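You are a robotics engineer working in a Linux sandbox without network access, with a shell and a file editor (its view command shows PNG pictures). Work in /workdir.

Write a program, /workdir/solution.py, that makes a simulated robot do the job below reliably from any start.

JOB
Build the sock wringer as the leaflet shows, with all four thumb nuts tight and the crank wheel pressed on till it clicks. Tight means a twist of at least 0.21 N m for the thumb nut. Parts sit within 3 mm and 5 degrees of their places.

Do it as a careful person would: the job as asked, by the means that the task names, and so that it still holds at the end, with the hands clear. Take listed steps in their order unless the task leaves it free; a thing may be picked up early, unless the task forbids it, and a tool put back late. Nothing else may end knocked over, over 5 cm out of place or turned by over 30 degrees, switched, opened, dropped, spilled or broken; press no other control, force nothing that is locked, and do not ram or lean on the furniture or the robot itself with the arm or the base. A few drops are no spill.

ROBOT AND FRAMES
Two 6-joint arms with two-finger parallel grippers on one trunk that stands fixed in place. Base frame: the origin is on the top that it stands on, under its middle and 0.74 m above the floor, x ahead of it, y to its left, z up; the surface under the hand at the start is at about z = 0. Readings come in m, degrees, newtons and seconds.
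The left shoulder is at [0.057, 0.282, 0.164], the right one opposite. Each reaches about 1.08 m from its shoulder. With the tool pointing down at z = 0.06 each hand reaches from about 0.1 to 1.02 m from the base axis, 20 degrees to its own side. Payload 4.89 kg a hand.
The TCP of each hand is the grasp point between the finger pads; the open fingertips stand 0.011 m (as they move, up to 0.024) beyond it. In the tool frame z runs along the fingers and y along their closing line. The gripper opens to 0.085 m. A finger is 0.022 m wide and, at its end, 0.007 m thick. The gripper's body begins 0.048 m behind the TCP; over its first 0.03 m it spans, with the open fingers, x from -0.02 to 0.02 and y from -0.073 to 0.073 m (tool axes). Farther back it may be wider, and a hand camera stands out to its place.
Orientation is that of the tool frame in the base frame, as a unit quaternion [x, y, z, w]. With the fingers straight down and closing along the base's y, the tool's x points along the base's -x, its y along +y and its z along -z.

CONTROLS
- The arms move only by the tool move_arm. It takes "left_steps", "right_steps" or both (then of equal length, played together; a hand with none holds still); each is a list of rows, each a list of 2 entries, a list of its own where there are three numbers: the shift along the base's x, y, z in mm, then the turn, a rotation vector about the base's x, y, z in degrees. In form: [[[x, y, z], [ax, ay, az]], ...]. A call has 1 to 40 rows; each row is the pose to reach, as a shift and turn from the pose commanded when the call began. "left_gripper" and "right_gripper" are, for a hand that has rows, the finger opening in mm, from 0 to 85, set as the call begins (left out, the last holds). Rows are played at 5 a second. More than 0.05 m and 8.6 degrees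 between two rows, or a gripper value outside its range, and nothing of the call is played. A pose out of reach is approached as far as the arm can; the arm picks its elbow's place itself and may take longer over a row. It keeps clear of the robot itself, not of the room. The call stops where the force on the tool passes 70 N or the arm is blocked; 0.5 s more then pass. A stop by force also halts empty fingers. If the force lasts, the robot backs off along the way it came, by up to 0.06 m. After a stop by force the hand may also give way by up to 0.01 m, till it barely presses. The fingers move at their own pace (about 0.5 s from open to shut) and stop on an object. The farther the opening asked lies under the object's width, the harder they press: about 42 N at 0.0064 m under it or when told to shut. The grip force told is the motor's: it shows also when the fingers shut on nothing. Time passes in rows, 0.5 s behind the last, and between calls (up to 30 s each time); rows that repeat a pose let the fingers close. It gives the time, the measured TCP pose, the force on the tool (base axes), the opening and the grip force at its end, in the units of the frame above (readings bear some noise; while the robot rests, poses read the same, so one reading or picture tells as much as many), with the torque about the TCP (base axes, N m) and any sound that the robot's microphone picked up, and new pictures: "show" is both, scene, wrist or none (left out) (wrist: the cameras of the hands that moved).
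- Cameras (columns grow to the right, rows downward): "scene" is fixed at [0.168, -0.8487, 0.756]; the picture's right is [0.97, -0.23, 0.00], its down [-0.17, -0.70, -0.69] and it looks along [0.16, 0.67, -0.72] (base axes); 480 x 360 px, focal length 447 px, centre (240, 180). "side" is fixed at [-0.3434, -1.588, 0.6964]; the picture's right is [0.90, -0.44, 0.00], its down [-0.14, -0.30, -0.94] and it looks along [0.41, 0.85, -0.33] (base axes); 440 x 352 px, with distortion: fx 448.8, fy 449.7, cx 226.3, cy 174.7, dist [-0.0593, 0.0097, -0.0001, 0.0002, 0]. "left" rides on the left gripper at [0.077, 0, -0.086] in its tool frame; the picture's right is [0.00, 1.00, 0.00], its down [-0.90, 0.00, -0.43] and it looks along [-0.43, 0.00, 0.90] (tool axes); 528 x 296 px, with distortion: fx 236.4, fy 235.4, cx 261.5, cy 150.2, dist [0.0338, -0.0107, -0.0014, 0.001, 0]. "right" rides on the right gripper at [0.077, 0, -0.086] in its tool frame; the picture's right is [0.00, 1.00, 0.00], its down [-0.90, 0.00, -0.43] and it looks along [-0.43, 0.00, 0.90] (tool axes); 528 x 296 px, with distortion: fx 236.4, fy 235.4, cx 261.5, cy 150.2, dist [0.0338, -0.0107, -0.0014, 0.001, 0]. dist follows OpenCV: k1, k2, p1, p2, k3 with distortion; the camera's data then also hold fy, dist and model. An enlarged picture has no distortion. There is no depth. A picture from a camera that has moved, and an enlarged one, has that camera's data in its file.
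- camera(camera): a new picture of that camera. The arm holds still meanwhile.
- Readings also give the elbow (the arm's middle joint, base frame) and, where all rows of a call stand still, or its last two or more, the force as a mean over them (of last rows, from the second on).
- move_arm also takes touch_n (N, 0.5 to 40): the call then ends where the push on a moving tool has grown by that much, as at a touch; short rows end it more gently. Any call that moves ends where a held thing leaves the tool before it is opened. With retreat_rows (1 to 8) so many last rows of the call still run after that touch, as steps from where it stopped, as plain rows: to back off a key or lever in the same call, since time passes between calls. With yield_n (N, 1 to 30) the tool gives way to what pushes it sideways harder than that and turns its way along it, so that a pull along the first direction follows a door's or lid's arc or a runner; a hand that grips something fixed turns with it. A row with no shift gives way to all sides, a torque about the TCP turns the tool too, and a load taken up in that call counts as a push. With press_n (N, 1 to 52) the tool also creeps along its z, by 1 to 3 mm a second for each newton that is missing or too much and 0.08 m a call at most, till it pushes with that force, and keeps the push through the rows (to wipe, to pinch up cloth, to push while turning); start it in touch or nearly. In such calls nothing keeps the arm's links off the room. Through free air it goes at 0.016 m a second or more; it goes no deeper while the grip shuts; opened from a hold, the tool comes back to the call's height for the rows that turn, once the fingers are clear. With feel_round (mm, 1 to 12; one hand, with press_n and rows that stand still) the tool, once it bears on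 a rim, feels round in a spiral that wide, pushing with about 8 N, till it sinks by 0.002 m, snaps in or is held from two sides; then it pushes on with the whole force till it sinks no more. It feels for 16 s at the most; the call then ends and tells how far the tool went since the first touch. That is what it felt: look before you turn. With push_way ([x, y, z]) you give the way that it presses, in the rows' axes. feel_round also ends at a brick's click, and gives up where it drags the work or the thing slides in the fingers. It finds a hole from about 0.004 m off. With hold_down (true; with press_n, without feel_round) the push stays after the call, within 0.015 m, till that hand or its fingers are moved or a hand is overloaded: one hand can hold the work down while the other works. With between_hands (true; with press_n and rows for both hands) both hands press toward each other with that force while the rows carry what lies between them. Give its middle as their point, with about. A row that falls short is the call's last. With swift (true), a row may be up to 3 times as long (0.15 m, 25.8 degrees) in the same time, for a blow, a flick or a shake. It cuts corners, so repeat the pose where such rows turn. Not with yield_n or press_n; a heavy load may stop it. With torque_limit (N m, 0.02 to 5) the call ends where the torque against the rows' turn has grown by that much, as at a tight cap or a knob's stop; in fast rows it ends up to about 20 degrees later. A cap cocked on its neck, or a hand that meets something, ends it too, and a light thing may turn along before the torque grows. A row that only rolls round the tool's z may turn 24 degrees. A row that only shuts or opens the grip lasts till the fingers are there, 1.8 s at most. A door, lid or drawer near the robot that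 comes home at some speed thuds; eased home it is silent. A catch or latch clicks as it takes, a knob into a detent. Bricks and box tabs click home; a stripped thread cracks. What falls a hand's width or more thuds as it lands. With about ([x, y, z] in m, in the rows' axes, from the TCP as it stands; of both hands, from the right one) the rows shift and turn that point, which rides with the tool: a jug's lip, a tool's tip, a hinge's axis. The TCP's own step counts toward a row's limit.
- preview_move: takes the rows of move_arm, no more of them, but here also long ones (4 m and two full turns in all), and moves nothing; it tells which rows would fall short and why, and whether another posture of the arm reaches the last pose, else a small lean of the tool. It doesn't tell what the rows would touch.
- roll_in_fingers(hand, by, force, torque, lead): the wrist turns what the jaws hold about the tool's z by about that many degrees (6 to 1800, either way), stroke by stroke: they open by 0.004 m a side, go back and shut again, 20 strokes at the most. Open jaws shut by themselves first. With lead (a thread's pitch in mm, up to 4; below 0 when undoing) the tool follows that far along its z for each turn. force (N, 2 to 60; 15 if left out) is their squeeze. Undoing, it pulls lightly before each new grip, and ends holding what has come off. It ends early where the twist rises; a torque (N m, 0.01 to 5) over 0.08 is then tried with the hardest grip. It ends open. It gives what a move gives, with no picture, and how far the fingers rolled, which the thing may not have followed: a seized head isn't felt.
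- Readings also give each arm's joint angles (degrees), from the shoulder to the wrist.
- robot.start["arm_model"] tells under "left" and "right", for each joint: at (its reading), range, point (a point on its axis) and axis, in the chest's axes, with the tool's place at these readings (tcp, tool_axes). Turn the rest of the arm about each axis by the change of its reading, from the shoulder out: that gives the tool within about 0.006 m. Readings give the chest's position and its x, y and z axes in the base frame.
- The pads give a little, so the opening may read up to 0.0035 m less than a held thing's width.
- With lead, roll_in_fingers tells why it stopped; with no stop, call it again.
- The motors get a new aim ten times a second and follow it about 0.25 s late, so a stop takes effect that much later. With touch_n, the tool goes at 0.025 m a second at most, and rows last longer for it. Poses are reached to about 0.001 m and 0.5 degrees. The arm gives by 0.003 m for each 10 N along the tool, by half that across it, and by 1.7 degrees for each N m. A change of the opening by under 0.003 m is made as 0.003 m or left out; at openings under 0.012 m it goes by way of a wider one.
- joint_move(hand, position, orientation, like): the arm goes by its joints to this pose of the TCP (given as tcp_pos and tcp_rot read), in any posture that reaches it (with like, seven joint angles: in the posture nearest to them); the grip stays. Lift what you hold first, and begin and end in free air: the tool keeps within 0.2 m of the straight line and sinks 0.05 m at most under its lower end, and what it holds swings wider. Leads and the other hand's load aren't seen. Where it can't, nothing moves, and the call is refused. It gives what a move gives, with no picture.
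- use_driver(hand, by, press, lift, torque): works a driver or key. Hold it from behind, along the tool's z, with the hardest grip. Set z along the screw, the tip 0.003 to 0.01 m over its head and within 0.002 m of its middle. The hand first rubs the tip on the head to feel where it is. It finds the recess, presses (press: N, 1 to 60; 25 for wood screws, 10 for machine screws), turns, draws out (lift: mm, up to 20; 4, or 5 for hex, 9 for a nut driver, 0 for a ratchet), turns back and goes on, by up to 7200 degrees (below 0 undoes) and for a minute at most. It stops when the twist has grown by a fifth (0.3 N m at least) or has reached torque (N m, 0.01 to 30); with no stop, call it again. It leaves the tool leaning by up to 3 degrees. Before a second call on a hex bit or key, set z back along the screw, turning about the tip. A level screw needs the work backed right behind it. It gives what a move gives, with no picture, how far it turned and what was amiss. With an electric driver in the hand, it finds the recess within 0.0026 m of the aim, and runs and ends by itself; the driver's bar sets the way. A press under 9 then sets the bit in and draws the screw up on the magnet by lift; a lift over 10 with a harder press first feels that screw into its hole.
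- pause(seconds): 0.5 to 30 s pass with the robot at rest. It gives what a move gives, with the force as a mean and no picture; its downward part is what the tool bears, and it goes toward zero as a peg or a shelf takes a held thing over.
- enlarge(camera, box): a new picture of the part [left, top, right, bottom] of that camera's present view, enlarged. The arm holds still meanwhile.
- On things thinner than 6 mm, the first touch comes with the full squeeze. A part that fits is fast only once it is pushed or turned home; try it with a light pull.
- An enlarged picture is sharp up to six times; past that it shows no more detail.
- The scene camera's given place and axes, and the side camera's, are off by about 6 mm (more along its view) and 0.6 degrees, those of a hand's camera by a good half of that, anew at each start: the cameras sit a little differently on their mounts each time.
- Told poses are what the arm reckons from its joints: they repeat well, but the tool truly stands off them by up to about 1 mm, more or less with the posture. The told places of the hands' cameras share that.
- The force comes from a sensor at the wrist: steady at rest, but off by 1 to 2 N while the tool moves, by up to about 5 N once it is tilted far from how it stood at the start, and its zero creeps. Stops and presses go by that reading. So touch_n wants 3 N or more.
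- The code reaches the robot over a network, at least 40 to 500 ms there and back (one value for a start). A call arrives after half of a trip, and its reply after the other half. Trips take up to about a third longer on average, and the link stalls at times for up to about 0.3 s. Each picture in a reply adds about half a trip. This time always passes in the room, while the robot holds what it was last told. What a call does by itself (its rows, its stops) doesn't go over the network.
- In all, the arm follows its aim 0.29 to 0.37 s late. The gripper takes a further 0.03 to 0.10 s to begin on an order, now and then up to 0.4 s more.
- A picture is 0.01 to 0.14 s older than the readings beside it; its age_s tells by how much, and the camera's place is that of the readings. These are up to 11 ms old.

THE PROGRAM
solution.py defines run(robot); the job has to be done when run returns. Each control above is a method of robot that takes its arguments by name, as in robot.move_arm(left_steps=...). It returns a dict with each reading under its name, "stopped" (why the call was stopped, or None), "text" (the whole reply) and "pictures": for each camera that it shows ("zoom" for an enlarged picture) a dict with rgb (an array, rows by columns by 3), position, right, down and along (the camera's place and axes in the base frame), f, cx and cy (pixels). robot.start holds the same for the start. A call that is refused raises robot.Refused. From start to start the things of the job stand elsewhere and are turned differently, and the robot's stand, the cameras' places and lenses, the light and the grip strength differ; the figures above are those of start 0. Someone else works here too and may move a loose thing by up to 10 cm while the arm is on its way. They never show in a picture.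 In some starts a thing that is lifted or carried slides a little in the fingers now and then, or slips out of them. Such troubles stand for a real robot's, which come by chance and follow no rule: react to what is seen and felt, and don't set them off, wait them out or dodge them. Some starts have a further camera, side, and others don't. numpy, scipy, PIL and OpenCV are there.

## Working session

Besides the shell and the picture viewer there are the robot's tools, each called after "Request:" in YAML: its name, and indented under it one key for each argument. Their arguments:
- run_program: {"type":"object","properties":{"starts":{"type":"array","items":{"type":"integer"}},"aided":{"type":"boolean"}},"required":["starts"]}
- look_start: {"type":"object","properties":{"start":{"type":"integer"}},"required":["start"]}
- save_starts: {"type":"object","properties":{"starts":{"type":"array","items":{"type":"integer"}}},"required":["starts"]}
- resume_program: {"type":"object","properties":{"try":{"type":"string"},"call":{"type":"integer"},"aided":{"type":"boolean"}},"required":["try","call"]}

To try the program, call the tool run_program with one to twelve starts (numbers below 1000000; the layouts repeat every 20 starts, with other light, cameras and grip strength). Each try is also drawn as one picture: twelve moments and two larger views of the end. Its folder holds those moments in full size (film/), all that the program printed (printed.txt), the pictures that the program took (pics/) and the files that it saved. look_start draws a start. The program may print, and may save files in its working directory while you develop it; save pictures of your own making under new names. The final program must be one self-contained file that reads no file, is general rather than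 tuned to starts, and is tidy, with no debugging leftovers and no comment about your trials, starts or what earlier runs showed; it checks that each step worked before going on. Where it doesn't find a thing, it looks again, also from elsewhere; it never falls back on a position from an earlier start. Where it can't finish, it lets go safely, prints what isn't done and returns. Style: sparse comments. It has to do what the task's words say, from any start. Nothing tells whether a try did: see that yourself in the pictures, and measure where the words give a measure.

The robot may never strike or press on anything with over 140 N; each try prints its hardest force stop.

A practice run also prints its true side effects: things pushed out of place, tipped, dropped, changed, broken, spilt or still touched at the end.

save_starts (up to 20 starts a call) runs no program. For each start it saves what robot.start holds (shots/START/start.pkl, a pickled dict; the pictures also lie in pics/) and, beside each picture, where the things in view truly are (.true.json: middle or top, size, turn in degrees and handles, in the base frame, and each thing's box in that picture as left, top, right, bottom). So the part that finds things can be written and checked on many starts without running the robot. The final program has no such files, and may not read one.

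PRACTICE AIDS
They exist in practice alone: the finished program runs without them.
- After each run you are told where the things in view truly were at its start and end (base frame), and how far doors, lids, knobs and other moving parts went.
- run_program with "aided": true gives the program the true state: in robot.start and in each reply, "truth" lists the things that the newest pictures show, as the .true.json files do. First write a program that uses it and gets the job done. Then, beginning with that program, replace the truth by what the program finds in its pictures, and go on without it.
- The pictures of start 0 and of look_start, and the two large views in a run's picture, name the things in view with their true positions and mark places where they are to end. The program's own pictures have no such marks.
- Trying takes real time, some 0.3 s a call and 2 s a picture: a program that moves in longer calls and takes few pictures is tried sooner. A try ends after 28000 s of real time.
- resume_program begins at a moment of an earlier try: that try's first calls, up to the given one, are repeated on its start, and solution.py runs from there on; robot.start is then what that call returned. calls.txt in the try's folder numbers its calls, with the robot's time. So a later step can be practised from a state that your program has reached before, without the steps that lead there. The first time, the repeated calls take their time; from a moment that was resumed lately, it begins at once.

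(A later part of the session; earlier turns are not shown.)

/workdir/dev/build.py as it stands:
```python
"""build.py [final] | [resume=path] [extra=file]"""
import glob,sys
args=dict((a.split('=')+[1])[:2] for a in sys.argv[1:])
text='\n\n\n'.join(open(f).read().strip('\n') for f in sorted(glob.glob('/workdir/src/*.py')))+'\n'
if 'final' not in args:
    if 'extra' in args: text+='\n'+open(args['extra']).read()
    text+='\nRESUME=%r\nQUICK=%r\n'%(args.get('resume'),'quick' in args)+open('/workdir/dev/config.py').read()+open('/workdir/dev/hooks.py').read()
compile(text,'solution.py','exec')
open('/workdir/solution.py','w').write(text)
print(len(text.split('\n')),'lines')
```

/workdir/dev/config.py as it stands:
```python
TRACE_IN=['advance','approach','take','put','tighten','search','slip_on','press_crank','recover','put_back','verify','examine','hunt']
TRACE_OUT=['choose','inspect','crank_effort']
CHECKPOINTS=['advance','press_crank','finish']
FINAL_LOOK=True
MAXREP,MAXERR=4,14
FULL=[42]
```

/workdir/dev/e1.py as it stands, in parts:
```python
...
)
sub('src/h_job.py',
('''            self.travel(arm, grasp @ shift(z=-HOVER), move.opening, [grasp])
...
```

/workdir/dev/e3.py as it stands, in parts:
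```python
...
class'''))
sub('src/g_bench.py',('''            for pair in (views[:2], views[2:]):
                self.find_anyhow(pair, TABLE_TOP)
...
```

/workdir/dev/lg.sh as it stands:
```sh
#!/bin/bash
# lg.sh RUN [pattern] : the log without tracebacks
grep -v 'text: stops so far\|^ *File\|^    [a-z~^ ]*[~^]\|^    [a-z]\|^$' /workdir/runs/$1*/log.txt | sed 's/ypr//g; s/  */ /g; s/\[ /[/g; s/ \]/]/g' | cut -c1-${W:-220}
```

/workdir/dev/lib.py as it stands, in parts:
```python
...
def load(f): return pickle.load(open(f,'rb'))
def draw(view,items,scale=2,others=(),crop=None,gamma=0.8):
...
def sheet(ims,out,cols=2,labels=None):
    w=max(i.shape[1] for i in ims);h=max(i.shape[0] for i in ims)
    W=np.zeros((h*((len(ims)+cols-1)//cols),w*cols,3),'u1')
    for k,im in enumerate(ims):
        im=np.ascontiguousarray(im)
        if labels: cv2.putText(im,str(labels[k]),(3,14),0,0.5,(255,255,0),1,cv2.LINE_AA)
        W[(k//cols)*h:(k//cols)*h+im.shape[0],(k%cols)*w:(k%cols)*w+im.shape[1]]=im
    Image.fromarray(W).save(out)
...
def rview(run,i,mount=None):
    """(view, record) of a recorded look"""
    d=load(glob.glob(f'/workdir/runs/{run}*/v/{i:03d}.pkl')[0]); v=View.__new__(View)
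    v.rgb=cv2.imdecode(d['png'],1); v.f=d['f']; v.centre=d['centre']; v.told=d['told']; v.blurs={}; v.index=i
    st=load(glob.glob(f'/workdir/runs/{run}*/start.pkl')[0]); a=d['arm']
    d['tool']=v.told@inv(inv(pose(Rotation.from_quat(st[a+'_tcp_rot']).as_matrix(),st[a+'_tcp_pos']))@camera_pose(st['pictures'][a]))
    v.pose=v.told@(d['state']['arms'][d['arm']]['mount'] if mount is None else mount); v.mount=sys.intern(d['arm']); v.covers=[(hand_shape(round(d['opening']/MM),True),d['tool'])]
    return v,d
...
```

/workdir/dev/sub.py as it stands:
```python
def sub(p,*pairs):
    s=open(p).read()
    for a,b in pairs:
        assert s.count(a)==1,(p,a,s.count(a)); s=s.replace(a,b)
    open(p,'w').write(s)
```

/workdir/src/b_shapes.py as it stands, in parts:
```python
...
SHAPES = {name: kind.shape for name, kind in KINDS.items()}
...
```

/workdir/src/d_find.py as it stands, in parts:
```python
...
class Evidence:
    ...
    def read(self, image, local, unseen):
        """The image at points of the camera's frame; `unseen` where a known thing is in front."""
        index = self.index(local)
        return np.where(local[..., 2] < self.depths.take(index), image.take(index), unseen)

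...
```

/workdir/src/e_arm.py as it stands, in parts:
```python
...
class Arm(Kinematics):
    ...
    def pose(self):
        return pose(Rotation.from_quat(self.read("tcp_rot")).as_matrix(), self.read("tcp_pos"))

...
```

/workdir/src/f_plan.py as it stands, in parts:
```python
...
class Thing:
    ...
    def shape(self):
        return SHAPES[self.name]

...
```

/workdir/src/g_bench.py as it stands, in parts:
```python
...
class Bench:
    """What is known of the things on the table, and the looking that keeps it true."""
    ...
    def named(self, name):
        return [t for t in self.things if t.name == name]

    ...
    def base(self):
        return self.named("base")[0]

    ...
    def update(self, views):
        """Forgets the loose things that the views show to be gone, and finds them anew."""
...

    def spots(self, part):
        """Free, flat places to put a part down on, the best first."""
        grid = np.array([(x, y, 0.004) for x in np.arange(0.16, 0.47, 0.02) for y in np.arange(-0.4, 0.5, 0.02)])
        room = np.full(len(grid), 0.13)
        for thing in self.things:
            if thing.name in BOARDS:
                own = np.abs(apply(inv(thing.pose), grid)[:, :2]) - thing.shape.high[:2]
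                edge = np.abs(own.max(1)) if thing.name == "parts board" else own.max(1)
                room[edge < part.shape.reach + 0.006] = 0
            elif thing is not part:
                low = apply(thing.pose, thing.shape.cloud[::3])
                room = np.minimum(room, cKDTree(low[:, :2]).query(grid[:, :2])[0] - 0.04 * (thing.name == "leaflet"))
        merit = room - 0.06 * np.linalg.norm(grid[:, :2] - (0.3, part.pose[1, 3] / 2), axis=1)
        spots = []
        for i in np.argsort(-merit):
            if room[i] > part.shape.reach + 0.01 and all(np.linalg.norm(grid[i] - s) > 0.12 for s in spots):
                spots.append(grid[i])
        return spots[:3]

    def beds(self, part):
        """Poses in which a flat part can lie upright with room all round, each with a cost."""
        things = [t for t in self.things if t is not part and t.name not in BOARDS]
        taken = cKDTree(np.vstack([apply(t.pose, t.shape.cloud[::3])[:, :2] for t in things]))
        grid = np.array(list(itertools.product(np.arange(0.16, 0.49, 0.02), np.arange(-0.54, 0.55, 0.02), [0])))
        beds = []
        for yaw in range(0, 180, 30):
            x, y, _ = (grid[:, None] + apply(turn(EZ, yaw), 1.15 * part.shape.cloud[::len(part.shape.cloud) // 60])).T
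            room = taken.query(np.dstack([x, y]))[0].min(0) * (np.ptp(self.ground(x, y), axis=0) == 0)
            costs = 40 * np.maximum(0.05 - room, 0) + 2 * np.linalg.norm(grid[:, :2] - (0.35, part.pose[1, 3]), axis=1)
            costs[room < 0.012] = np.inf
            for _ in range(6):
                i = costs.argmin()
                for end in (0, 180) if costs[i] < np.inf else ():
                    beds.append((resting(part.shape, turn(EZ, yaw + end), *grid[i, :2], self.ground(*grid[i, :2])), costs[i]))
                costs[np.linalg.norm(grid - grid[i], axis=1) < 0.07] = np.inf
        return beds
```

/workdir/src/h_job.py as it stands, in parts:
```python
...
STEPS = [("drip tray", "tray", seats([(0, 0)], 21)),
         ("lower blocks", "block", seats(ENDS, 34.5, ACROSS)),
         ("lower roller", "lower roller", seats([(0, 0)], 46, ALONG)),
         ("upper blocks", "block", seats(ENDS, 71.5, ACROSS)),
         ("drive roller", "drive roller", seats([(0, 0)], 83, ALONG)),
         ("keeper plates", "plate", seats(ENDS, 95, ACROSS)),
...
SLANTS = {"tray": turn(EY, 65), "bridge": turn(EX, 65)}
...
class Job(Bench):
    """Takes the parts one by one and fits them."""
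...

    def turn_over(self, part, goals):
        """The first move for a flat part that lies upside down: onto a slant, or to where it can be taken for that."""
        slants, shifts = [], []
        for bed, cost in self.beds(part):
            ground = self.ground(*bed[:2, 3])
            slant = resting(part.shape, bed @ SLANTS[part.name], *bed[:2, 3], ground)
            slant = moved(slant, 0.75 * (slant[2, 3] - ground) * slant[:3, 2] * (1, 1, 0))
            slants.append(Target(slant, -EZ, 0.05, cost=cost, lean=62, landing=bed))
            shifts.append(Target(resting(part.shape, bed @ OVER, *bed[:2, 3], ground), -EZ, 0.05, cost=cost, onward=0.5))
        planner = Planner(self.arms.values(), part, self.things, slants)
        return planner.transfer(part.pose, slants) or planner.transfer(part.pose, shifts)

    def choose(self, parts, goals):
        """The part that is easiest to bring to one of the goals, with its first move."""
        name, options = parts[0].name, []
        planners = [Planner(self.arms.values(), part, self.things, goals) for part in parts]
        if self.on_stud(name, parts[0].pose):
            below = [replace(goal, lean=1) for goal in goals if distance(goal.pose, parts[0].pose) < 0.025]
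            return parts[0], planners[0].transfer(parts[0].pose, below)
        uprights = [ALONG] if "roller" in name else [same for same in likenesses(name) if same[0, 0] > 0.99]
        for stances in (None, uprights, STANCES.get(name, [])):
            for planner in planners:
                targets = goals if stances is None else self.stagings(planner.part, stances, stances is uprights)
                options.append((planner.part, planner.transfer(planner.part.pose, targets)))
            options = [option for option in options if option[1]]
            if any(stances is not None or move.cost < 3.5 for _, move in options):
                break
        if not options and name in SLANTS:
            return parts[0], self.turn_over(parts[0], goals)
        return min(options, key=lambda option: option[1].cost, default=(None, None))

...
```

View /workdir/pics/a.png

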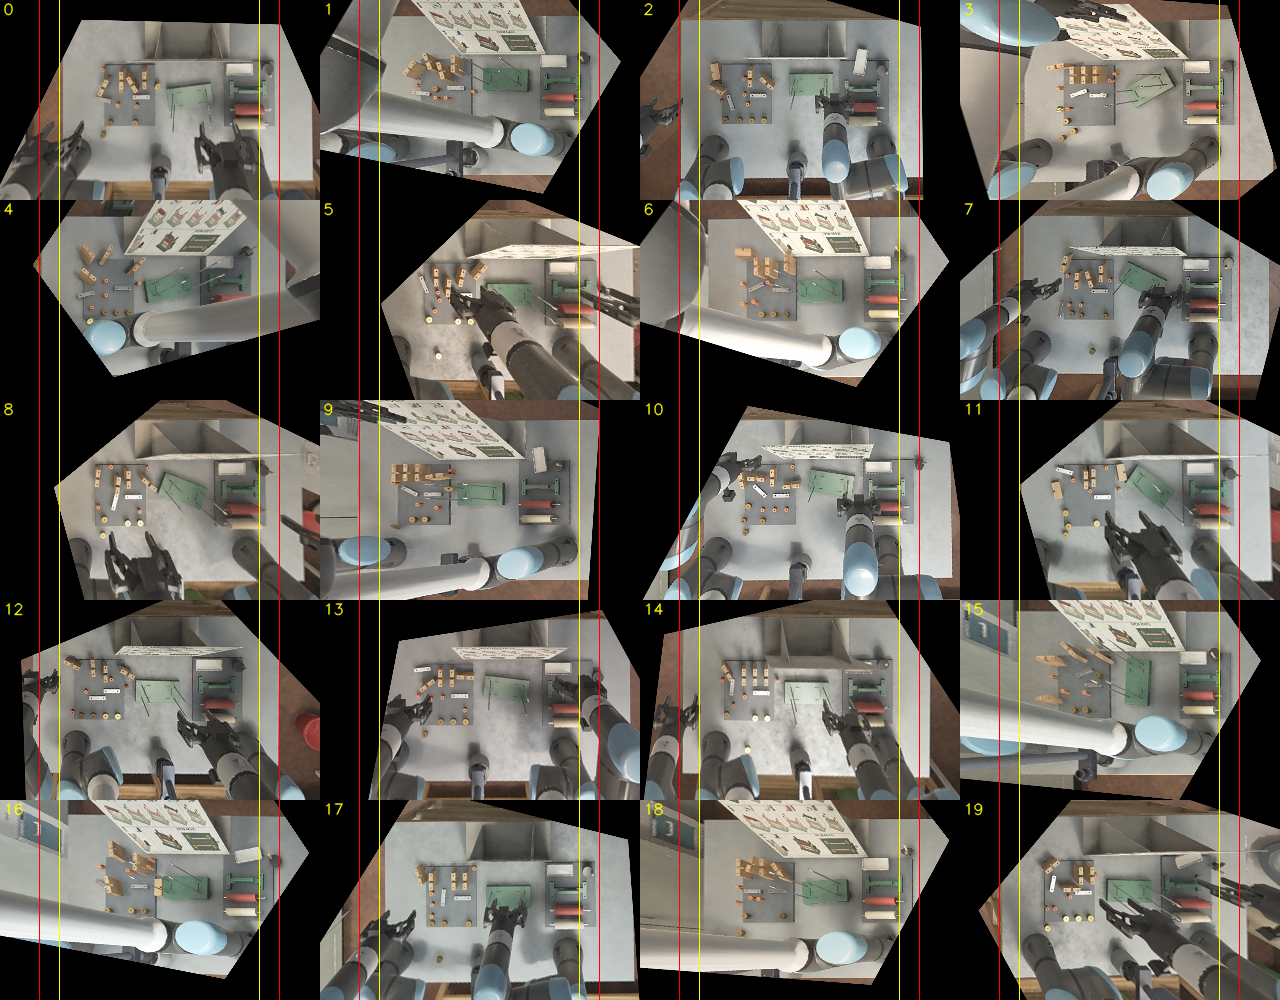

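```bash
cd /workdir; python3 - <<'EOF'
import sys; sys.path.insert(0,'dev')
from sub import sub
sub('src/g_bench.py',
('''    def spots(self, part):
        """Free, flat places to put a part down on, the best first."""
        grid = np.array([(x, y, 0.004) for x in np.arange(0.16, 0.47, 0.02) for y in np.arange(-0.4, 0.5, 0.02)])
''','''    def grid(self, part):
        """Places where a part would lie well within the table, whose middle the leaflet marks."""
        grid = np.array([(x, y, 0.004) for x in np.arange(0.16, 0.47, 0.02) for y in np.arange(-0.5, 0.5, 0.02)])
        return grid[np.abs(grid[:, 1] - self.named("leaflet")[0].pose[1, 3]) + part.shape.reach < 0.53]

    def spots(self, part):
        """Free, flat places to put a part down on, the best first."""
        grid = self.grid(part)
'''),
('''        grid = np.array(list(itertools.product(np.arange(0.16, 0.49, 0.02), np.arange(-0.54, 0.55, 0.02), [0])))
        beds = []
''','''        grid, beds = self.grid(part), []
'''))
EOF
(timeout 550 python3 dev/t87.py bridge 0 1 2 3 4 5 6 7 8 9 10 11 12 13 14 15 16 17 18 19 > /tmp/a.txt 2>&1 &) ; timeout 550 python3 dev/t87.py tray 2 4 9 12 14 19; sleep 25; cat /tmp/a.txt
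```

```text
2 tray (479,-282) yaw -60: r56:0>0 S180 (220,-20) c4.8 (8s) | r56:55>60 S65 (200,15) c6.8 (0s) | l56:0>0 F0 (396,-67) c0.6 (0s)
2 tray (462,-304) yaw 161: r56:60>55 S65 (165,-100) c7.2 (0s) | r56:0>0 F0 (396,-67) c0.9 (0s)
4 tray (396,-184) yaw -164: r56:0>0 S180 (200,-100) c6.3 (5s) | r56:60>55 S65 (140,95) c8.8 (1s) | l56:0>0 F0 (349,-36) c4.5 (4s)
4 tray (470,-178) yaw 111: r56:0>0 S180 (160,-120) c5.0 (6s) | r56:55>60 S65 (160,15) c7.2 (1s) | l56:0>0 F0 (349,-36) c1.2 (1s)
9 tray (474,-315) yaw -42: r56:0>0 S180 (160,-120) c5.4 (6s) | r56:55>60 S65 (125,60) c7.3 (1s) | l56:0>0 F0 (345,-30) c1.4 (0s)
9 tray (500,-255) yaw -72: r56:0>0 S180 (160,-120) c6.3 (6s) | r56:55>60 S65 (125,60) c7.3 (1s) | l56:0>0 F0 (345,-30) c1.4 (0s)
12 tray (500,-329) yaw 150: r56:60>55 S65 (119,-100) c7.2 (0s) | r56:0>0 F0 (341,17) c0.8 (0s)
12 tray (459,-73) yaw 68: r56:0>0 S180 (460,-80) c5.2 (7s) | r56:55>60 S65 (140,55) c7.3 (1s) | l56:0>0 F0 (341,17) c3.6 (5s)
14 tray (429,-154) yaw -96: r56:0>0 S180 (160,-120) c5.7 (6s) | r56:55>60 S65 (140,75) c7.2 (1s) | l56:0>0 F0 (344,-30) c4.5 (5s)
14 tray (452,-244) yaw 87: r56:55>60 S65 (125,-100) c7.4 (1s) | r56:0>0 F0 (344,-30) c1.0 (0s)
19 tray (486,-244) yaw -62: r56:0>0 S180 (180,0) c5.5 (6s) | l56:55>60 S65 (160,-35) c7.3 (1s) | r56:0>0 F0 (344,-38) c1.2 (0s)
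19 tray (457,-131) yaw -117: r56:0>0 S180 (180,20) c5.0 (6s) | l56:55>60 S65 (160,-15) c7.2 (1s) | l56:0>0 F0 (344,-38) c1.1 (0s)
0 bridge (344,-391) yaw 152: r18:55>60 S65 (360,-426) c6.3 (0s) | r16:0>0 F0 (340,-141) c0.6 (0s)
0 bridge (446,-450) yaw -138: r22:0>0 S180 (320,-440) c3.8 (10s) | r18:55>60 S65 (333,-417) c6.3 (0s) | r16:0>0 F0 (340,-141) c0.7 (0s)
1 bridge (324,-281) yaw -58: r22:15>15 S180 (360,-360) c4.4 (10s) | r18:55>60 S65 (347,-423) c6.1 (1s) | r16:0>0 F0 (390,-147) c0.5 (0s)
1 bridge (326,-357) yaw 170: r18:55>60 S65 (347,-423) c6.2 (0s) | r16:0>0 F0 (390,-147) c0.5 (0s)
2 bridge (357,-278) yaw -144: r18:60>55 S65 (327,-323) c6.6 (1s) | r16:0>0 F0 (396,-67) c0.6 (0s)
2 bridge (371,-289) yaw -60: r22:0>0 S180 (360,-280) c3.7 (10s) | r18:55>60 S65 (327,-323) c6.4 (0s) | r16:0>0 F0 (396,-67) c0.6 (0s)
3 bridge (250,-381) yaw 34: r18:55>60 S65 (360,-406) c6.1 (0s) | r16:0>0 F0 (381,-153) c0.6 (0s)
3 bridge (278,-319) yaw 41: r18:55>60 S65 (360,-386) c6.1 (0s) | r16:0>0 F0 (381,-153) c0.5 (0s)
4 bridge (335,-209) yaw -164: r18:55>60 S65 (360,-286) c6.4 (0s) | r16:0>0 F0 (349,-36) c0.4 (0s)
4 bridge (363,-227) yaw 81: r18:60>55 S65 (360,-286) c6.1 (0s) | r16:0>0 F0 (349,-36) c0.4 (0s)
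5 bridge (338,-351) yaw -0: r18:55>60 S65 (360,-386) c6.1 (0s) | r16:0>0 F0 (345,-129) c0.5 (0s)
5 bridge (295,-280) yaw -37: r22:15>15 S180 (360,-360) c4.3 (11s) | r18:55>60 S65 (360,-386) c6.1 (0s) | r16:0>0 F0 (345,-129) c0.5 (0s)
6 bridge (448,-378) yaw -117: r22:0>0 S180 (340,-400) c3.7 (9s) | r18:55>60 S65 (340,-426) c6.3 (0s) | r16:0>0 F0 (343,-100) c0.6 (0s)
6 bridge (324,-464) yaw 17: r18:55>60 S65 (353,-483) c6.2 (0s) | r16:0>0 F0 (343,-100) c0.7 (0s)
7 bridge (401,-326) yaw -178: r22:0>0 S180 (340,-420) c3.7 (11s) | r18:55>60 S65 (360,-446) c6.0 (0s) | r16:0>0 F0 (395,-117) c0.5 (0s)
7 bridge (320,-277) yaw -4: r18:55>60 S65 (360,-386) c6.3 (0s) | r16:0>0 F0 (395,-117) c0.4 (0s)
8 bridge (308,-352) yaw -47: r22:0>0 S180 (340,-360) c3.8 (11s) | r18:55>60 S65 (340,-386) c6.0 (0s) | r16:0>0 F0 (368,-97) c0.5 (0s)
8 bridge (326,-222) yaw 172: r18:45>45 S180 (300,-360) c7.9 (11s) | r18:55>60 S65 (340,-386) c6.2 (0s) | r16:0>0 F0 (368,-97) c0.5 (0s)
9 bridge (432,-184) yaw -6: r18:60>55 S65 (360,-286) c7.4 (1s) | r16:0>0 F0 (345,-30) c0.3 (0s)
```

Request:
save_starts:
  starts: [145,152,159]

```text
shots/145: start.pkl, pics/000_scene.true.json, pics/000_right.true.json, pics/000_left.true.json, pics/000_side.true.json
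shots/152: start.pkl, pics/000_scene.true.json, pics/000_right.true.json, pics/000_left.true.json, pics/000_side.true.json
shots/159: start.pkl, pics/000_scene.true.json, pics/000_right.true.json, pics/000_left.true.json, pics/000_side.true.json
```

```bash
cd /workdir; python3 - <<'EOF'
import sys; sys.path.insert(0,'dev')
from sub import sub
sub('src/h_job.py',
('def turn_over(self, part, goals):','def turn_over(self, part):'),
('''        if not options and name in SLANTS:
            return parts[0], self.turn_over(parts[0], goals)''','''        if not options and name in SLANTS and parts[0].pose[2, 2] < 0.7:
            return parts[0], self.turn_over(parts[0])'''))
EOF
cat /tmp/a.txt | tail -22; for s in 145 159; do echo == $s; grep -v enlarge runs/039_start$s/calls.txt | sed -n 30,75p | tr '\n' ';'; done; echo; echo == 152; grep -v enlarge runs/039_start152/calls.txt | awk '$1>655 && $1<712' | tr '\n' ';'
```

```text
6 bridge (324,-464) yaw 17: r18:55>60 S65 (353,-483) c6.2 (0s) | r16:0>0 F0 (343,-100) c0.7 (0s)
7 bridge (401,-326) yaw -178: r22:0>0 S180 (340,-420) c3.7 (11s) | r18:55>60 S65 (360,-446) c6.0 (0s) | r16:0>0 F0 (395,-117) c0.5 (0s)
7 bridge (320,-277) yaw -4: r18:55>60 S65 (360,-386) c6.3 (0s) | r16:0>0 F0 (395,-117) c0.4 (0s)
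8 bridge (308,-352) yaw -47: r22:0>0 S180 (340,-360) c3.8 (11s) | r18:55>60 S65 (340,-386) c6.0 (0s) | r16:0>0 F0 (368,-97) c0.5 (0s)
8 bridge (326,-222) yaw 172: r18:45>45 S180 (300,-360) c7.9 (11s) | r18:55>60 S65 (340,-386) c6.2 (0s) | r16:0>0 F0 (368,-97) c0.5 (0s)
9 bridge (432,-184) yaw -6: r18:60>55 S65 (360,-286) c7.4 (1s) | r16:0>0 F0 (345,-30) c0.3 (0s)
9 bridge (378,-318) yaw -42: r22:0>0 S180 (360,-300) c3.5 (12s) | r18:55>60 S65 (360,-326) c6.1 (0s) | r16:0>0 F0 (345,-30) c0.4 (0s)
10 bridge (424,-345) yaw -16: r18:55>60 S65 (347,-423) c6.2 (1s) | r16:0>0 F0 (399,-150) c0.5 (0s)
10 bridge (328,-401) yaw -174: r18:55>60 S65 (347,-423) c6.4 (1s) | r16:0>0 F0 (399,-150) c0.5 (0s)
11 bridge (448,-326) yaw 53: r18:55>60 S65 (360,-386) c6.1 (0s) | r16:0>0 F0 (391,-140) c0.4 (0s)
11 bridge (378,-285) yaw 50: r18:55>60 S65 (360,-386) c6.2 (0s) | r16:0>0 F0 (391,-140) c0.4 (0s)
12 bridge (420,-165) yaw 126: r22:0>0 S180 (360,-220) c3.8 (10s) | r18:55>60 S65 (360,-246) c6.3 (0s) | r16:0>0 F0 (341,17) c0.3 (0s)
12 bridge (337,-274) yaw -51: r22:0>0 S180 (340,-260) c3.6 (9s) | r18:55>60 S65 (340,-286) c6.1 (0s) | r16:0>0 F0 (341,17) c0.4 (0s)
13 bridge (224,-123) yaw 28: r22:0>0 S180 (340,140) c4.2 (10s) | l18:55>60 S65 (403,153) c6.2 (0s) | l16:0>0 F0 (378,-131) c0.5 (0s)
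13 bridge (360,-353) yaw -66: r22:0>0 S180 (360,-360) c3.6 (9s) | r18:60>55 S65 (360,-386) c6.0 (0s) | r16:0>0 F0 (378,-131) c0.5 (0s)
14 bridge (439,-226) yaw -121: r18:60>55 S65 (360,-286) c6.9 (1s) | r16:0>0 F0 (344,-30) c0.3 (0s)
14 bridge (388,-171) yaw -1: r18:55>60 S65 (360,-286) c6.5 (0s) | r16:0>0 F0 (344,-30) c0.3 (0s)
15 bridge (409,-280) yaw -154: r22:0>0 S180 (320,-360) c3.7 (8s) | r18:60>55 S65 (360,-386) c6.1 (0s) | r16:0>0 F0 (366,-113) c0.3 (0s)
15 bridge (403,-338) yaw -9: r18:60>55 S65 (360,-314) c7.1 (1s) | r16:0>0 F0 (366,-113) c0.3 (0s)
16 bridge (405,-435) yaw -110: r22:0>0 S180 (340,-440) c3.7 (9s) | r18:55>60 S65 (360,-466) c6.0 (0s) | r16:0>0 F0 (346,-129) c0.6 (0s)
16 bridge (328,-387) yaw -121: r22:0>0 S180 (360,-400) c4.0 (10s) | r18:55>60 S65 (360,-426) c6.1 (0s) | r16:0>0 F0 (346,-129) c0.5 (0s)
17 bridge (346,-352) yaw 6: r18:55>60 S65 (360,-386) c6.3 (0s) | r16:0>0 F0 (345,-130) c0.5 (0s)
== 145
66 108.3 s move_arm;67 112.2 s move_arm;68 113.4 s pause;75 117.8 s move_arm;76 119.0 s pause;81 122.4 s move_arm;82 123.6 s pause;87 127.1 s move_arm;88 128.3 s pause;93 131.7 s move_arm;94 132.9 s pause;99 142.7 s move_arm;100 143.8 s pause;103 146.9 s move_arm;104 148.1 s pause;107 149.3 s preview_move;108 150.9 s move_arm;109 152.8 s move_arm;110 156.0 s move_arm;111 157.7 s move_arm;112 159.9 s move_arm;113 163.1 s move_arm;114 164.3 s pause;117 166.2 s pause;124 169.8 s move_arm;125 171.4 s move_arm;126 178.6 s move_arm;127 179.8 s pause;130 181.7 s pause;132 183.7 s move_arm;133 185.9 s move_arm;134 187.5 s move_arm;135 190.0 s move_arm;136 191.2 s pause;139 197.1 s move_arm;140 200.1 s move_arm;141 201.3 s pause;144 203.8 s move_arm;145 205.0 s pause;148 206.1 s preview_move;149 207.8 s move_arm;150 209.6 s move_arm;151 212.8 s move_arm;152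 214.5 s move_arm;153 216.7 s move_arm;154 220.4 s move_arm;== 159
66 100.5 s move_arm;67 103.7 s move_arm;68 104.8 s pause;75 108.1 s move_arm;76 109.2 s pause;81 112.0 s move_arm;82 113.0 s pause;87 115.8 s move_arm;88 116.9 s pause;93 119.7 s move_arm;94 120.8 s pause;99 127.9 s move_arm;100 129.0 s pause;103 131.1 s move_arm;104 132.2 s pause;107 133.0 s preview_move;108 134.5 s move_arm;109 136.2 s move_arm;110 139.4 s move_arm;111 141.1 s move_arm;112 143.3 s move_arm;113 147.4 s move_arm;114 148.5 s pause;117 150.0 s pause;124 152.5 s move_arm;125 159.6 s move_arm;126 160.7 s pause;129 162.2 s pause;131 163.9 s move_arm;132 166.4 s move_arm;133 167.9 s move_arm;134 170.3 s move_arm;135 171.4 s pause;138 177.1 s move_arm;139 180.3 s move_arm;140 181.3 s pause;143 183.4 s move_arm;144 184.6 s pause;147 185.5 s preview_move;148 187.1 s move_arm;149 188.8 s move_arm;150 192.0 s move_arm;151 193.5 s move_arm;152 195.6 s move_arm;153 198.6 s move_arm;154 199.7 s pause;
== 152
656 938.3 s pause;659 942.1 s preview_move;660 943.6 s move_arm;661 945.4 s move_arm;662 946.9 s move_arm;663 950.0 s move_arm;664 951.5 s move_arm;665 953.7 s move_arm;666 956.8 s move_arm;667 958.3 s move_arm;668 960.5 s move_arm;669 965.3 s move_arm;670 969.5 s move_arm;671 970.6 s pause;678 976.4 s move_arm;679 980.5 s move_arm;680 981.9 s pause;685 984.8 s move_arm;686 985.9 s pause;691 988.8 s move_arm;692 989.9 s pause;697 992.7 s move_arm;698 993.9 s pause;703 1002.3 s move_arm;704 1003.5 s pause;707 1006.0 s move_arm;708 1007.1 s pause;711 1017.2 s move_arm;
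```

```bash
cd /workdir; cat > dev/x9.py <<'EOF'
import os,pickle
_START=int(os.getcwd().split('start')[-1]); _WHAT='bridge' if _START==152 else 'tray'
_init0=Job.__init__
def _init1(self,robot):
    first=pickle.load(open(f'/workdir/shots/{_START}/start.pkl','rb')); now=robot.start
    robot.start=first; _init0(self,robot)
    self.arms['left'].readings.update({k:v for k,v in now.items() if k!='pictures'})
    for a in self.arms.values(): a.aim=a.pose
Job.__init__=_init1
_sort=Bench.sort_boards
def _sort1(self,views):
    _sort(self,views)
    for _,n,places in STEPS:
        if n==_WHAT: break
        self.things+=[Thing(n,self.base.pose@s,s) for s in places]
Bench.sort_boards=_sort1
_undone=Job.undone
Job.undone=lambda self:[s for s in _undone(self) if s[1]==_WHAT]
EOF
python3 dev/build.py extra=dev/x9.py
```

```text
2644 lines
```

Request:
resume_program:
  try: "039_start145"
  call: 99

```text
start 145: the program ran to its end; ended at 395 s after 160 calls; force stops 0; side effects: none; picture: runs/041_start145/film.png
truly, at the start (base frame, m): wringer base middle [0.345, -0.13, 0.069], turned -90.0 degrees; bearing block middle [0.445, 0.236, 0.027], turned -90.0 degrees; rubber spring middle [0.325, 0.161, 0.016], turned -154.0 degrees; bearing block middle [0.396, 0.18, 0.027], turned -96.0 degrees; rubber spring middle [0.362, 0.221, 0.016], turned -149.0 degrees; bearing block middle [0.443, 0.117, 0.027], turned 77.0 degrees; rubber spring middle [0.325, 0.213, 0.016], turned -85.0 degrees; bearing block middle [0.469, 0.031, 0.027], turned -132.0 degrees; rubber spring middle [0.273, 0.236, 0.016], turned -104.0 degrees; keeper plate middle [0.395, 0.286, 0.012], turned 115.0 degrees; keeper plate middle [0.345, 0.095, 0.013], turned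 0.0 degrees; lower roller middle [0.222, -0.425, 0.026], turned 180.0 degrees; drive roller middle [0.29, -0.433, 0.026], turned 180.0 degrees; top bridge middle [0.378, -0.425, 0.019], turned -90.0 degrees; drip tray middle [0.477, -0.385, 0.013], turned -90.0 degrees; thumb nut middle [0.049, 0.215, 0.008], turned 7.0 degrees
truly, at the end (base frame, m): wringer base middle [0.345, -0.13, 0.069], turned -90.0 degrees; bearing block middle [0.445, 0.236, 0.027], turned -90.0 degrees; rubber spring middle [0.325, 0.161, 0.016], turned -154.0 degrees; bearing block middle [0.396, 0.18, 0.027], turned -96.0 degrees; rubber spring middle [0.362, 0.221, 0.016], turned -149.0 degrees; bearing block middle [0.443, 0.117, 0.027], turned 77.0 degrees; rubber spring middle [0.325, 0.213, 0.016], turned -85.0 degrees; bearing block middle [0.469, 0.031, 0.027], turned -132.0 degrees; rubber spring middle [0.273, 0.236, 0.016], turned -104.0 degrees; keeper plate middle [0.395, 0.286, 0.012], turned 115.0 degrees; keeper plate middle [0.345, 0.095, 0.013], turned 0.0 degrees; lower roller middle [0.222, -0.425, 0.026], turned 180.0 degrees; drive roller middle [0.29, -0.433, 0.026], turned 180.0 degrees; top bridge middle [0.378, -0.425, 0.019], turned -90.0 degrees; drip tray middle [0.345, -0.13, 0.021], turned 90.0 degrees; thumb nut middle [0.049, 0.215, 0.008], turned 7.0 degrees
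The wringer is built: four nuts are tight and the crank has clicked.
calls 160 sim 395 real 426 cpu 96
```

```bash
cd /workdir; W=220 dev/lg.sh 041_start145 | grep -v '^ *[0-9]* *[0-9.]* *detect' | head -90
```

```text
 4 146.3 pads d[-0.08 -1.19 1.] r[0.2 0.01 0.32] 0.86
 8 150.6 pads d[-1.06 0.11 -4.09] r[-0.33 0.12 0.01] 0.87
 47 185.5 refine sort_boards roller board [4, 5, 6, 7] Fit(0.48/0.56 n177 [356.7 -434.3 4.] [-0.2 0. -0.]) d[0.01 0. -0.] r[-0. 0. 0.]
 47 185.5 refine sort_boards parts board [4, 5, 6, 7] Fit(0.69/0.78 n112 [345.1 155.9 4.] [0. -0. 0.]) d[0.01 0. -0.] r[0. -0. -0.]
 47 185.5 refine sort_boards parts board [4, 5, 6, 7] Fit(0.48/0.52 n171 [357.9 -434.3 4.] [-0.2 0. -0.]) d[1.26 -0.02 -0.] r[-0. 0. 0.04]
 47 185.5 refine sort_boards roller board [4, 5, 6, 7] Fit(0.57/0.78 n116 [355. 156. 4.] [0. -0. 0.]) d[9.86 0.02 -0.] r[0. 0. 0.01]
 47 185.5 search .. ..
 47 185.5 == checkpoint 47
 47 185.5 advance tray ..
 47 185.5 choose -> [tray[464.3 -219.8 10.3] [-87.6 1.8 -6.8], Move(right w56 o68 rel68 drop0 cost0.80 final lean0 at [345.2 -129.1 21.] [-90.3 -0. 0.])] 0.1s
 47 185.5 approach tray[464.3 -219.8 10.3] [-87.6 1.8 -6.8] Move(right w56 o68 rel68 drop0 cost0.80 final lean0 at [345.2 -129.1 21.] [-90.3 -0. 0.]) ..
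 56 231.4 refine inspect tray [8, 9] Fit(0.91/0.98 n185 [466.1 -218.1 2.4] [-87.7 -0.1 -0.5]) d[1.81 1.73 -7.92] r[-1.71 -6.39 -0.22]
 56 231.4 refine inspect tray [8, 9] Fit(0.90/0.98 n185 [466.1 -218.1 2.3] [-87.7 -0.1 179.7]) d[-0. 0.02 -0.05] r[0.02 -0.14 0.]
 56 231.4 inspect -> True 0.4s
 56 231.4 choose -> [tray[466.1 -220.2 5.3] [-87.7 -0.1 179.7], Move(right w56 o62 rel68 drop0 cost7.99 stage lean60 at [124.6 -19.6 60.1] [150. 65. 0.])] 0.5s
 59 237.2 refine inspect tray [8, 9, 10] Fit(0.79/0.94 n275 [466.1 -218.1 2.5] [-87.7 -0.2 179.5]) d[-0.02 2.08 -2.82] r[-0.11 0.11 -0.]
 59 237.2 refine inspect tray [8, 9, 10] Fit(0.79/0.94 n276 [466.1 -218.1 2.5] [-87.7 -0.2 179.6]) d[-0. 0.01 -0.01] r[-0. -0.02 -0.]
 59 237.2 inspect -> True 0.5s
 59 237.2 choose -> [tray[465.8 -214.9 5.5] [-87.7 -0.2 179.6], Move(right w56 o62 rel68 drop0 cost7.91 stage lean60 at [124.6 -19.6 60.1] [150. 65. 0.])] 0.5s
 60 237.2 approach -> Move(right w56 o62 rel68 drop0 cost7.91 stage lean60 at [124.6 -19.6 60.1] [150. 65. 0.]) 2.1s
 60 237.2 take tray[465.8 -214.9 5.5] [-87.7 -0.2 179.6] Move(right w56 o62 rel68 drop0 cost7.91 stage lean60 at [124.6 -19.6 60.1] [150. 65. 0.])
 63 245.3 > move_arm right 12 {'touch_n': 7} p [464.4 -154.6 24.8] F [-0.8, 1.1, 1.4] M [0.14, -0.02, 0.16] o 0.0624 0.1 | 
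 64 247.2 > move_arm right 3 {'right_gripper': 53.0} p [464.4 -154.6 24.8] F [-0.6, 1.4, 1.2] M [0.09, -0.02, 0.15] o 0.056 16.3 | 
 65 249.4 put Move(right w56 o62 rel68 drop0 cost7.91 stage lean60 at [124.6 -19.6 60.1] [150. 65. 0.])
 69 259.5 fit check_hold tray [11] sup 0.40 n82 d[0.13 0.07 0.] r[-0.03 0.24 0.02]
 69 259.5 hold d[0.27 -0.55 5.12] r[-0.28 -0.25 0.23]
 72 266.5 > move_arm right 11 {'touch_n': 10} p [165.2 -43. 117.1] F [0.5, 0.3, -0.4] M [-0.13, 0.08, -0.03] o 0.056 16.1 | 
 73 268.5 > move_arm right 6 {'touch_n': 4} p [165.7 -43.3 106.9] F [0.7, 0.0, 2.3] M [-0.04, 0.23, 0.0] o 0.056 16.4 | 
 75 272.6 == checkpoint 75
 75 272.6 advance tray ..
 75 272.6 choose -> [tray[160. -40. 5.] [150. 0. 0.], Move(right w56 o68 rel68 drop0 cost1.30 final lean0 at [345.2 -129.1 21.] [89.7 0. -0.])] 0.3s
 75 272.6 approach tray[160. -40. 5.] [150. 0. 0.] Move(right w56 o68 rel68 drop0 cost1.30 final lean0 at [345.2 -129.1 21.] [89.7 0. -0.]) ..
 83 281.1 refine inspect tray [12, 13] Fit(0.57/0.74 n191 [153.1 -34.8 6.8] [150.5 -0.1 5.6]) d[-6.9 5.22 1.78] r[-4.8 2.86 0.51]
 83 281.1 locate tray [12, 13] 2.2s Fit(0.80/0.77 n173 [134.4 -22.1 0.5] [150.5 0.1 -1.])
 83 281.1 refine inspect tray [12, 13] Fit(0.80/0.77 n173 [134.4 -22.1 0.5] [150.5 0.1 -1.1]) d[-0. 0. -0.02] r[0.12 -0.05 0.]
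 83 281.1 inspect -> True 2.6s
 83 281.1 choose -> [tray[134.8 -24.6 5.6] [150.5 0.1 -1.1], Move(right w56 o68 rel68 drop0 cost2.44 final lean15 at [345.2 -129.1 21.] [89.7 0. -0.])] 0.6s
 84 281.1 approach -> Move(right w56 o68 rel68 drop0 cost2.44 final lean15 at [345.2 -129.1 21.] [89.7 0. -0.]) 3.4s
 84 281.1 take tray[134.8 -24.6 5.6] [150.5 0.1 -1.1] Move(right w56 o68 rel68 drop0 cost2.44 final lean15 at [345.2 -129.1 21.] [89.7 0. -0.])
 87 292.0 > move_arm right 12 {'touch_n': 7} p [139. -27.3 25.2] F [1.1, -0.2, 0.3] M [-0.01, 0.14, -0.02] o 0.068 0.0 | 
 88 293.8 > move_arm right 3 {'right_gripper': 53.0} p [139.1 -27.2 25.5] F [1.3, 0.5, 0.2] M [-0.09, 0.22, 0.04] o 0.056 16.1 | 
 89 296.0 put Move(right w56 o68 rel68 drop0 cost2.44 final lean15 at [345.2 -129.1 21.] [89.7 0. -0.])
 93 301.7 fit check_hold tray [14] sup 0.40 n74 d[0.06 -0.18 0.01] r[0. -0.15 -0.02]
 93 301.7 hold d[-1.54 -0.13 6.] r[0.04 0.24 0.16]
 98 303.6 fit sight_base stack [15] sup 0.60 n50 d[-0.06 -0.81 0.12] r[0. 0. -0.01]
 98 303.6 fit sight_base stack [15] sup 0.57 n48 d[-0.46 -1.37 -0.] r[-0. 0. 1.3]
 101 315.5 > move_arm right 32 {'touch_n': 10} p [345.4 -138.4 55.4] F [1.2, 0.3, 0.2] M [-0.05, 0.16, 0.05] o 0.056 16.4 | 
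 104 316.7 fit check_hold tray [16] sup 0.70 n79 d[-0.26 0.28 -0.04] r[-0.01 0.07 0.02]
 104 316.7 hold d[-0.04 -0.22 -2.06] r[0.01 0.18 -0.07]
 106 318.6 fit sight_base stack [17] sup 0.62 n168 d[-0.16 0.21 -0.] r[-0. -0.01 -0.]
 108 322.9 > move_arm right 7 {'touch_n': 4} p [344.8 -137.3 44.1] F [1.1, -0.2, 0.7] M [0.06, 0.12, 0.03] o 0.056 16.9 | row 7 (right): TOUCH
 113 328.1 fit sight_base stack [18] sup 0.74 n250 d[0.31 -0.11 -0.08] r[-0. 0. 0.13]
 113 328.1 verify tray[345.3 -129.8 20.9] [89.8 0. 0.] ..
 113 328.1 refine verify tray [18] Fit(0.95/0.72 n86 [344.9 -134.5 22.2] [89.7 2.6 0.2]) d[-0.36 -4.72 1.28] r[-2.6 0.17 -0.06]
 113 328.1 == checkpoint 113
 113 328.1 advance tray ..
 113 328.1 choose -> [tray[344.9 -134.5 22.2] [89.7 2.6 0.2], Move(right w56 o68 rel68 drop0 cost0.66 final lean0 at [345.3 -129.8 20.9] [89.8 0. 0.])] 0.1s
 113 328.1 approach tray[344.9 -134.5 22.2] [89.7 2.6 0.2] Move(right w56 o68 rel68 drop0 cost0.66 final lean0 at [345.3 -129.8 20.9] [89.8 0. 0.]) ..
 123 336.1 fit sight_base stack [20] sup 0.65 n266 d[-0.22 -0.19 -0.08] r[-0.01 -0. -0.04]
 126 338.6 refine inspect tray [19, 21] Fit(0.85/0.74 n176 [344.9 -135.2 22.6] [89.6 2.5 -0.5]) d[-0.07 -0.63 0.37] r[0.11 -0.61 -0.09]
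 126 338.6 refine inspect tray [19, 21] Fit(0.85/0.74 n176 [344.9 -135.2 22.6] [89.6 2.5 -0.5]) d[-0. -0. -0.01] r[0. -0.01 0.]
 126 338.6 inspect -> True 0.3s
 126 338.6 choose -> [tray[344.9 -135.2 22.6] [89.6 2.5 -0.5], Move(right w56 o68 rel68 drop0 cost0.66 final lean0 at [345.3 -129.8 20.9] [89.8 0. 0.])] 0.1s
 127 338.6 approach -> Move(right w56 o68 rel68 drop0 cost0.66 final lean0 at [345.3 -129.8 20.9] [89.8 0. 0.]) 0.7s
 127 338.6 take tray[344.9 -135.2 22.6] [89.6 2.5 -0.5] Move(right w56 o68 rel68 drop0 cost0.66 final lean0 at [345.3 -129.8 20.9] [89.8 0. 0.])
 130 346.6 > move_arm right 12 {'touch_n': 7} p [344.4 -134.8 41.2] F [0.7, 0.4, 0.3] M [-0.07, 0.08, -0.03] o 0.068 0.1 | 
 131 348.4 > move_arm right 3 {'right_gripper': 53.0} p [344.1 -134.9 41.3] F [0.8, 0.8, 0.2] M [-0.07, 0.13, -0.03] o 0.056 17.0 | 
 132 357.2 > move_arm right 40 {'touch_n': 12} p [344.4 -134.5 159.8] F [0.5, 0.0, 0.1] M [0.0, 0.08, -0.02] o 0.056 17.3 | 
 133 359.3 > move_arm right 6 {'touch_n': 12} p [344.2 -134.6 177.8] F [-0.3, 0.0, -0.5] M [0.04, -0.04, -0.03] o 0.056 17.2 | 
 133 359.3 put Move(right w56 o68 rel68 drop0 cost0.66 final lean0 at [345.3 -129.8 20.9] [89.8 0. 0.])
 137 362.1 fit check_hold tray [22] sup 0.60 n74 d[-0.11 0.47 -0.02] r[-0.03 0.1 0.08]
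 137 362.1 hold d[-0.8 0.41 5.8] r[-0.02 -0.18 -0.08]
 144 364.0 fit sight_base stack [23] sup 0.58 n34 d[0.36 0.17 -0.02] r[-0. -0. 0.05]
 144 364.0 fit sight_base stack [23] sup 0.55 n34 d[0.89 -0.02 -0.] r[0. -0. 0.17]
 147 376.5 > move_arm right 32 {'touch_n': 10} p [345.7 -130.6 54.1] F [0.6, 0.5, 0.8] M [-0.07, 0.08, 0.0] o 0.056 17.2 | 
 150 377.7 fit check_hold tray [24] sup 0.79 n74 d[-0.3 0.15 -0.05] r[-0.01 0.14 -0.01]
 150 377.7 hold d[-0.2 0.25 -0.15] r[-0.01 0.14 -0.01]
 152 379.6 fit sight_base stack [25] sup 0.72 n142 d[-0.04 0.29 -0.02] r[-0. -0. -0.05]
 154 383.8 > move_arm right 7 {'touch_n': 4} p [345.6 -130.8 42.2] F [0.2, -0.3, 0.4] M [0.08, 0.02, 0.01] o 0.056 16.8 | 
 159 389.1 fit sight_base stack [26] sup 0.73 n189 d[-0.33 -0.27 -0.08] r[-0. -0. 0.03]
 159 389.1 verify tray[345.1 -129.8 20.9] [89.8 0. 0.] ..
 159 389.1 refine verify tray [26] Fit(0.97/0.82 n66 [345.1 -130.1 19.9] [89.7 0.3 0.]) d[0.04 -0.33 -1.05] r[-0.34 0.03 -0.04]
 159 389.1 == checkpoint 159
 160 394.8 == checkpoint 160
```

View /workdir/runs/041_start145/film.png

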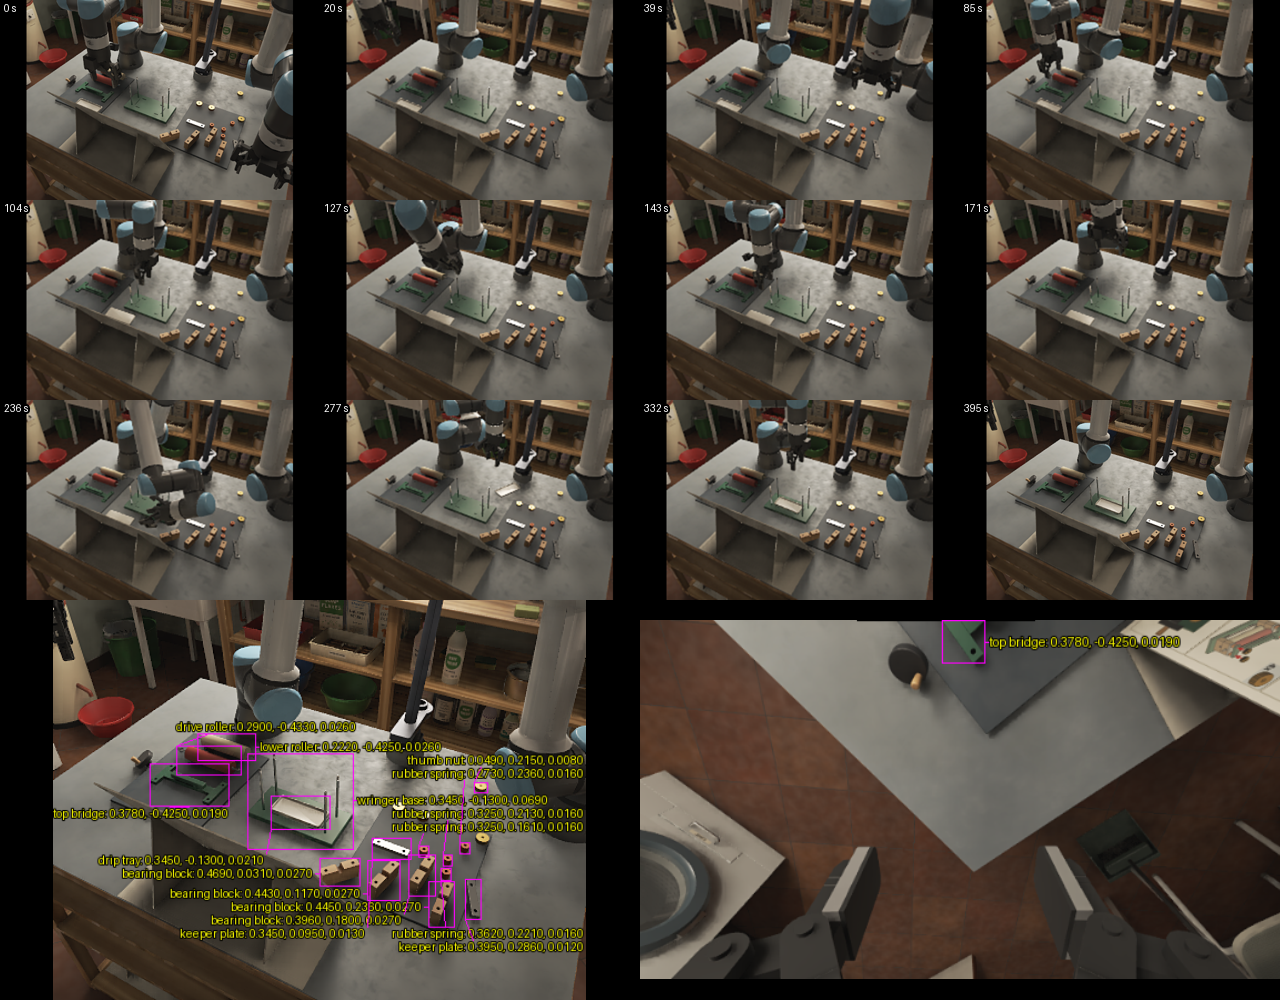

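```bash
cd /workdir; grep -h -A1 'fit check_hold tray' runs/03[67]*/log.txt | grep ' hold ' | awk '{$1="";$2="";print}' | head -60 | sed 's/ r\[.*//' | tr '\n' ';'; python3 - <<'EOF'
exec(open('/workdir/dev/lib.py').read())
ims=[]
for i,j in ((11,None),(14,15),(16,17),(22,23),(24,25),(26,None)):
    v,d=rview('041_start145',i); T=[t for t in d['state']['things'] if t[0]=='tray'][0][1]
    items=[(SHAPES['tray'],T,(0,255,255))]
    if j: items.append((SHAPES['tray'],[t for t in rview('041_start145',j)[1]['state']['things'] if t[0]=='tray'][0][1],(255,0,0)))
    im=draw(v,items,1); s=min(640/im.shape[1],420/im.shape[0]); ims.append(cv2.resize(im,None,fx=s,fy=s,interpolation=cv2.INTER_AREA))
sheet(ims,'pics/a.png',2,[11,14,16,22,24,26])
EOF
```

```text
  hold d[-0.55 -0.44 0.38];  hold d[ 0.27 -0.14 -0.05];  hold d[-0.05 -0.2 -0.05];  hold d[-0.3 0.43 -0.05];  hold d[-0.25 -0.13 0.05];  hold d[-0.1 0.08 0.2 ];  hold d[-0.05 0.45 -0.03];  hold d[-0.23 -0.09 -0.12];  hold d[-1.57 0.26 0.38];  hold d[-0. 0.02 0. ];  hold d[ 0.11 -0.18 -0.04];  hold d[ 0.03 0.2 -0.23];  hold d[-1.09 -0.24 1.18];  hold d[-0.25 -0.23 0.13];  hold d[-1.25 0.08 2.15];  hold d[-0.28 -0.02 -0.12];  hold d[ 0.12 -0.11 0.02];  hold d[-1.09 -0.02 0.9 ];  hold d[-0.19 -0.09 -0.15];  hold d[-0.02 -0.07 -0.03];  hold d[-1.06 0.11 -0.15];  hold d[-0.02 -0.11 -0.01];  hold d[-1.01 -0.44 1.24];  hold d[-0.12 -0.14 -0.05];  hold d[ 0.09 -0.41 0.11];  hold d[ 0.07 -0.04 0.02];  hold d[-0.01 0.78 -0.05];  hold d[-0.86 0.23 -0.15];  hold d[-1.08 -0.33 0.54];  hold d[-0.16 0.13 -0.67];  hold d[ 0.13 0.19 -0.01];  hold d[-0.04 0.3 0.07];  hold d[-0.55 0.79 1.51];  hold d[-0.12 -0.14 0.03];  hold d[ 0.02 -0.08 0.09];  hold d[ 0.11 0.08 -0. ];  hold d[-0.21 0.3 0.04];  hold d[ 0.09 -0.01 0.06];  hold d[ 0.21 0.13 -0.1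 ];  hold d[-0.25 0.15 -0.09];  hold d[0.01 0.76 0.48];  hold d[-0.04 0.4 -0.01];  hold d[-0.28 0.23 -0.04];  hold d[ 0.02 0.23 -0.08];  hold d[-0.06 -0.18 0. ];  hold d[ 0.11 -0.01 -0.11];  hold d[-0.08 0.22 0.03];  hold d[ 0.01 0.08 -0.19];  hold d[ 0.25 -0.35 -0.02];  hold d[-0.19 0.1 -0.13];  hold d[-0.18 -0.28 0.02];  hold d[-0.4 0.4 -0.15];  hold d[0.26 0.1 0.16];  hold d[0.03 0.12 0.22];
```

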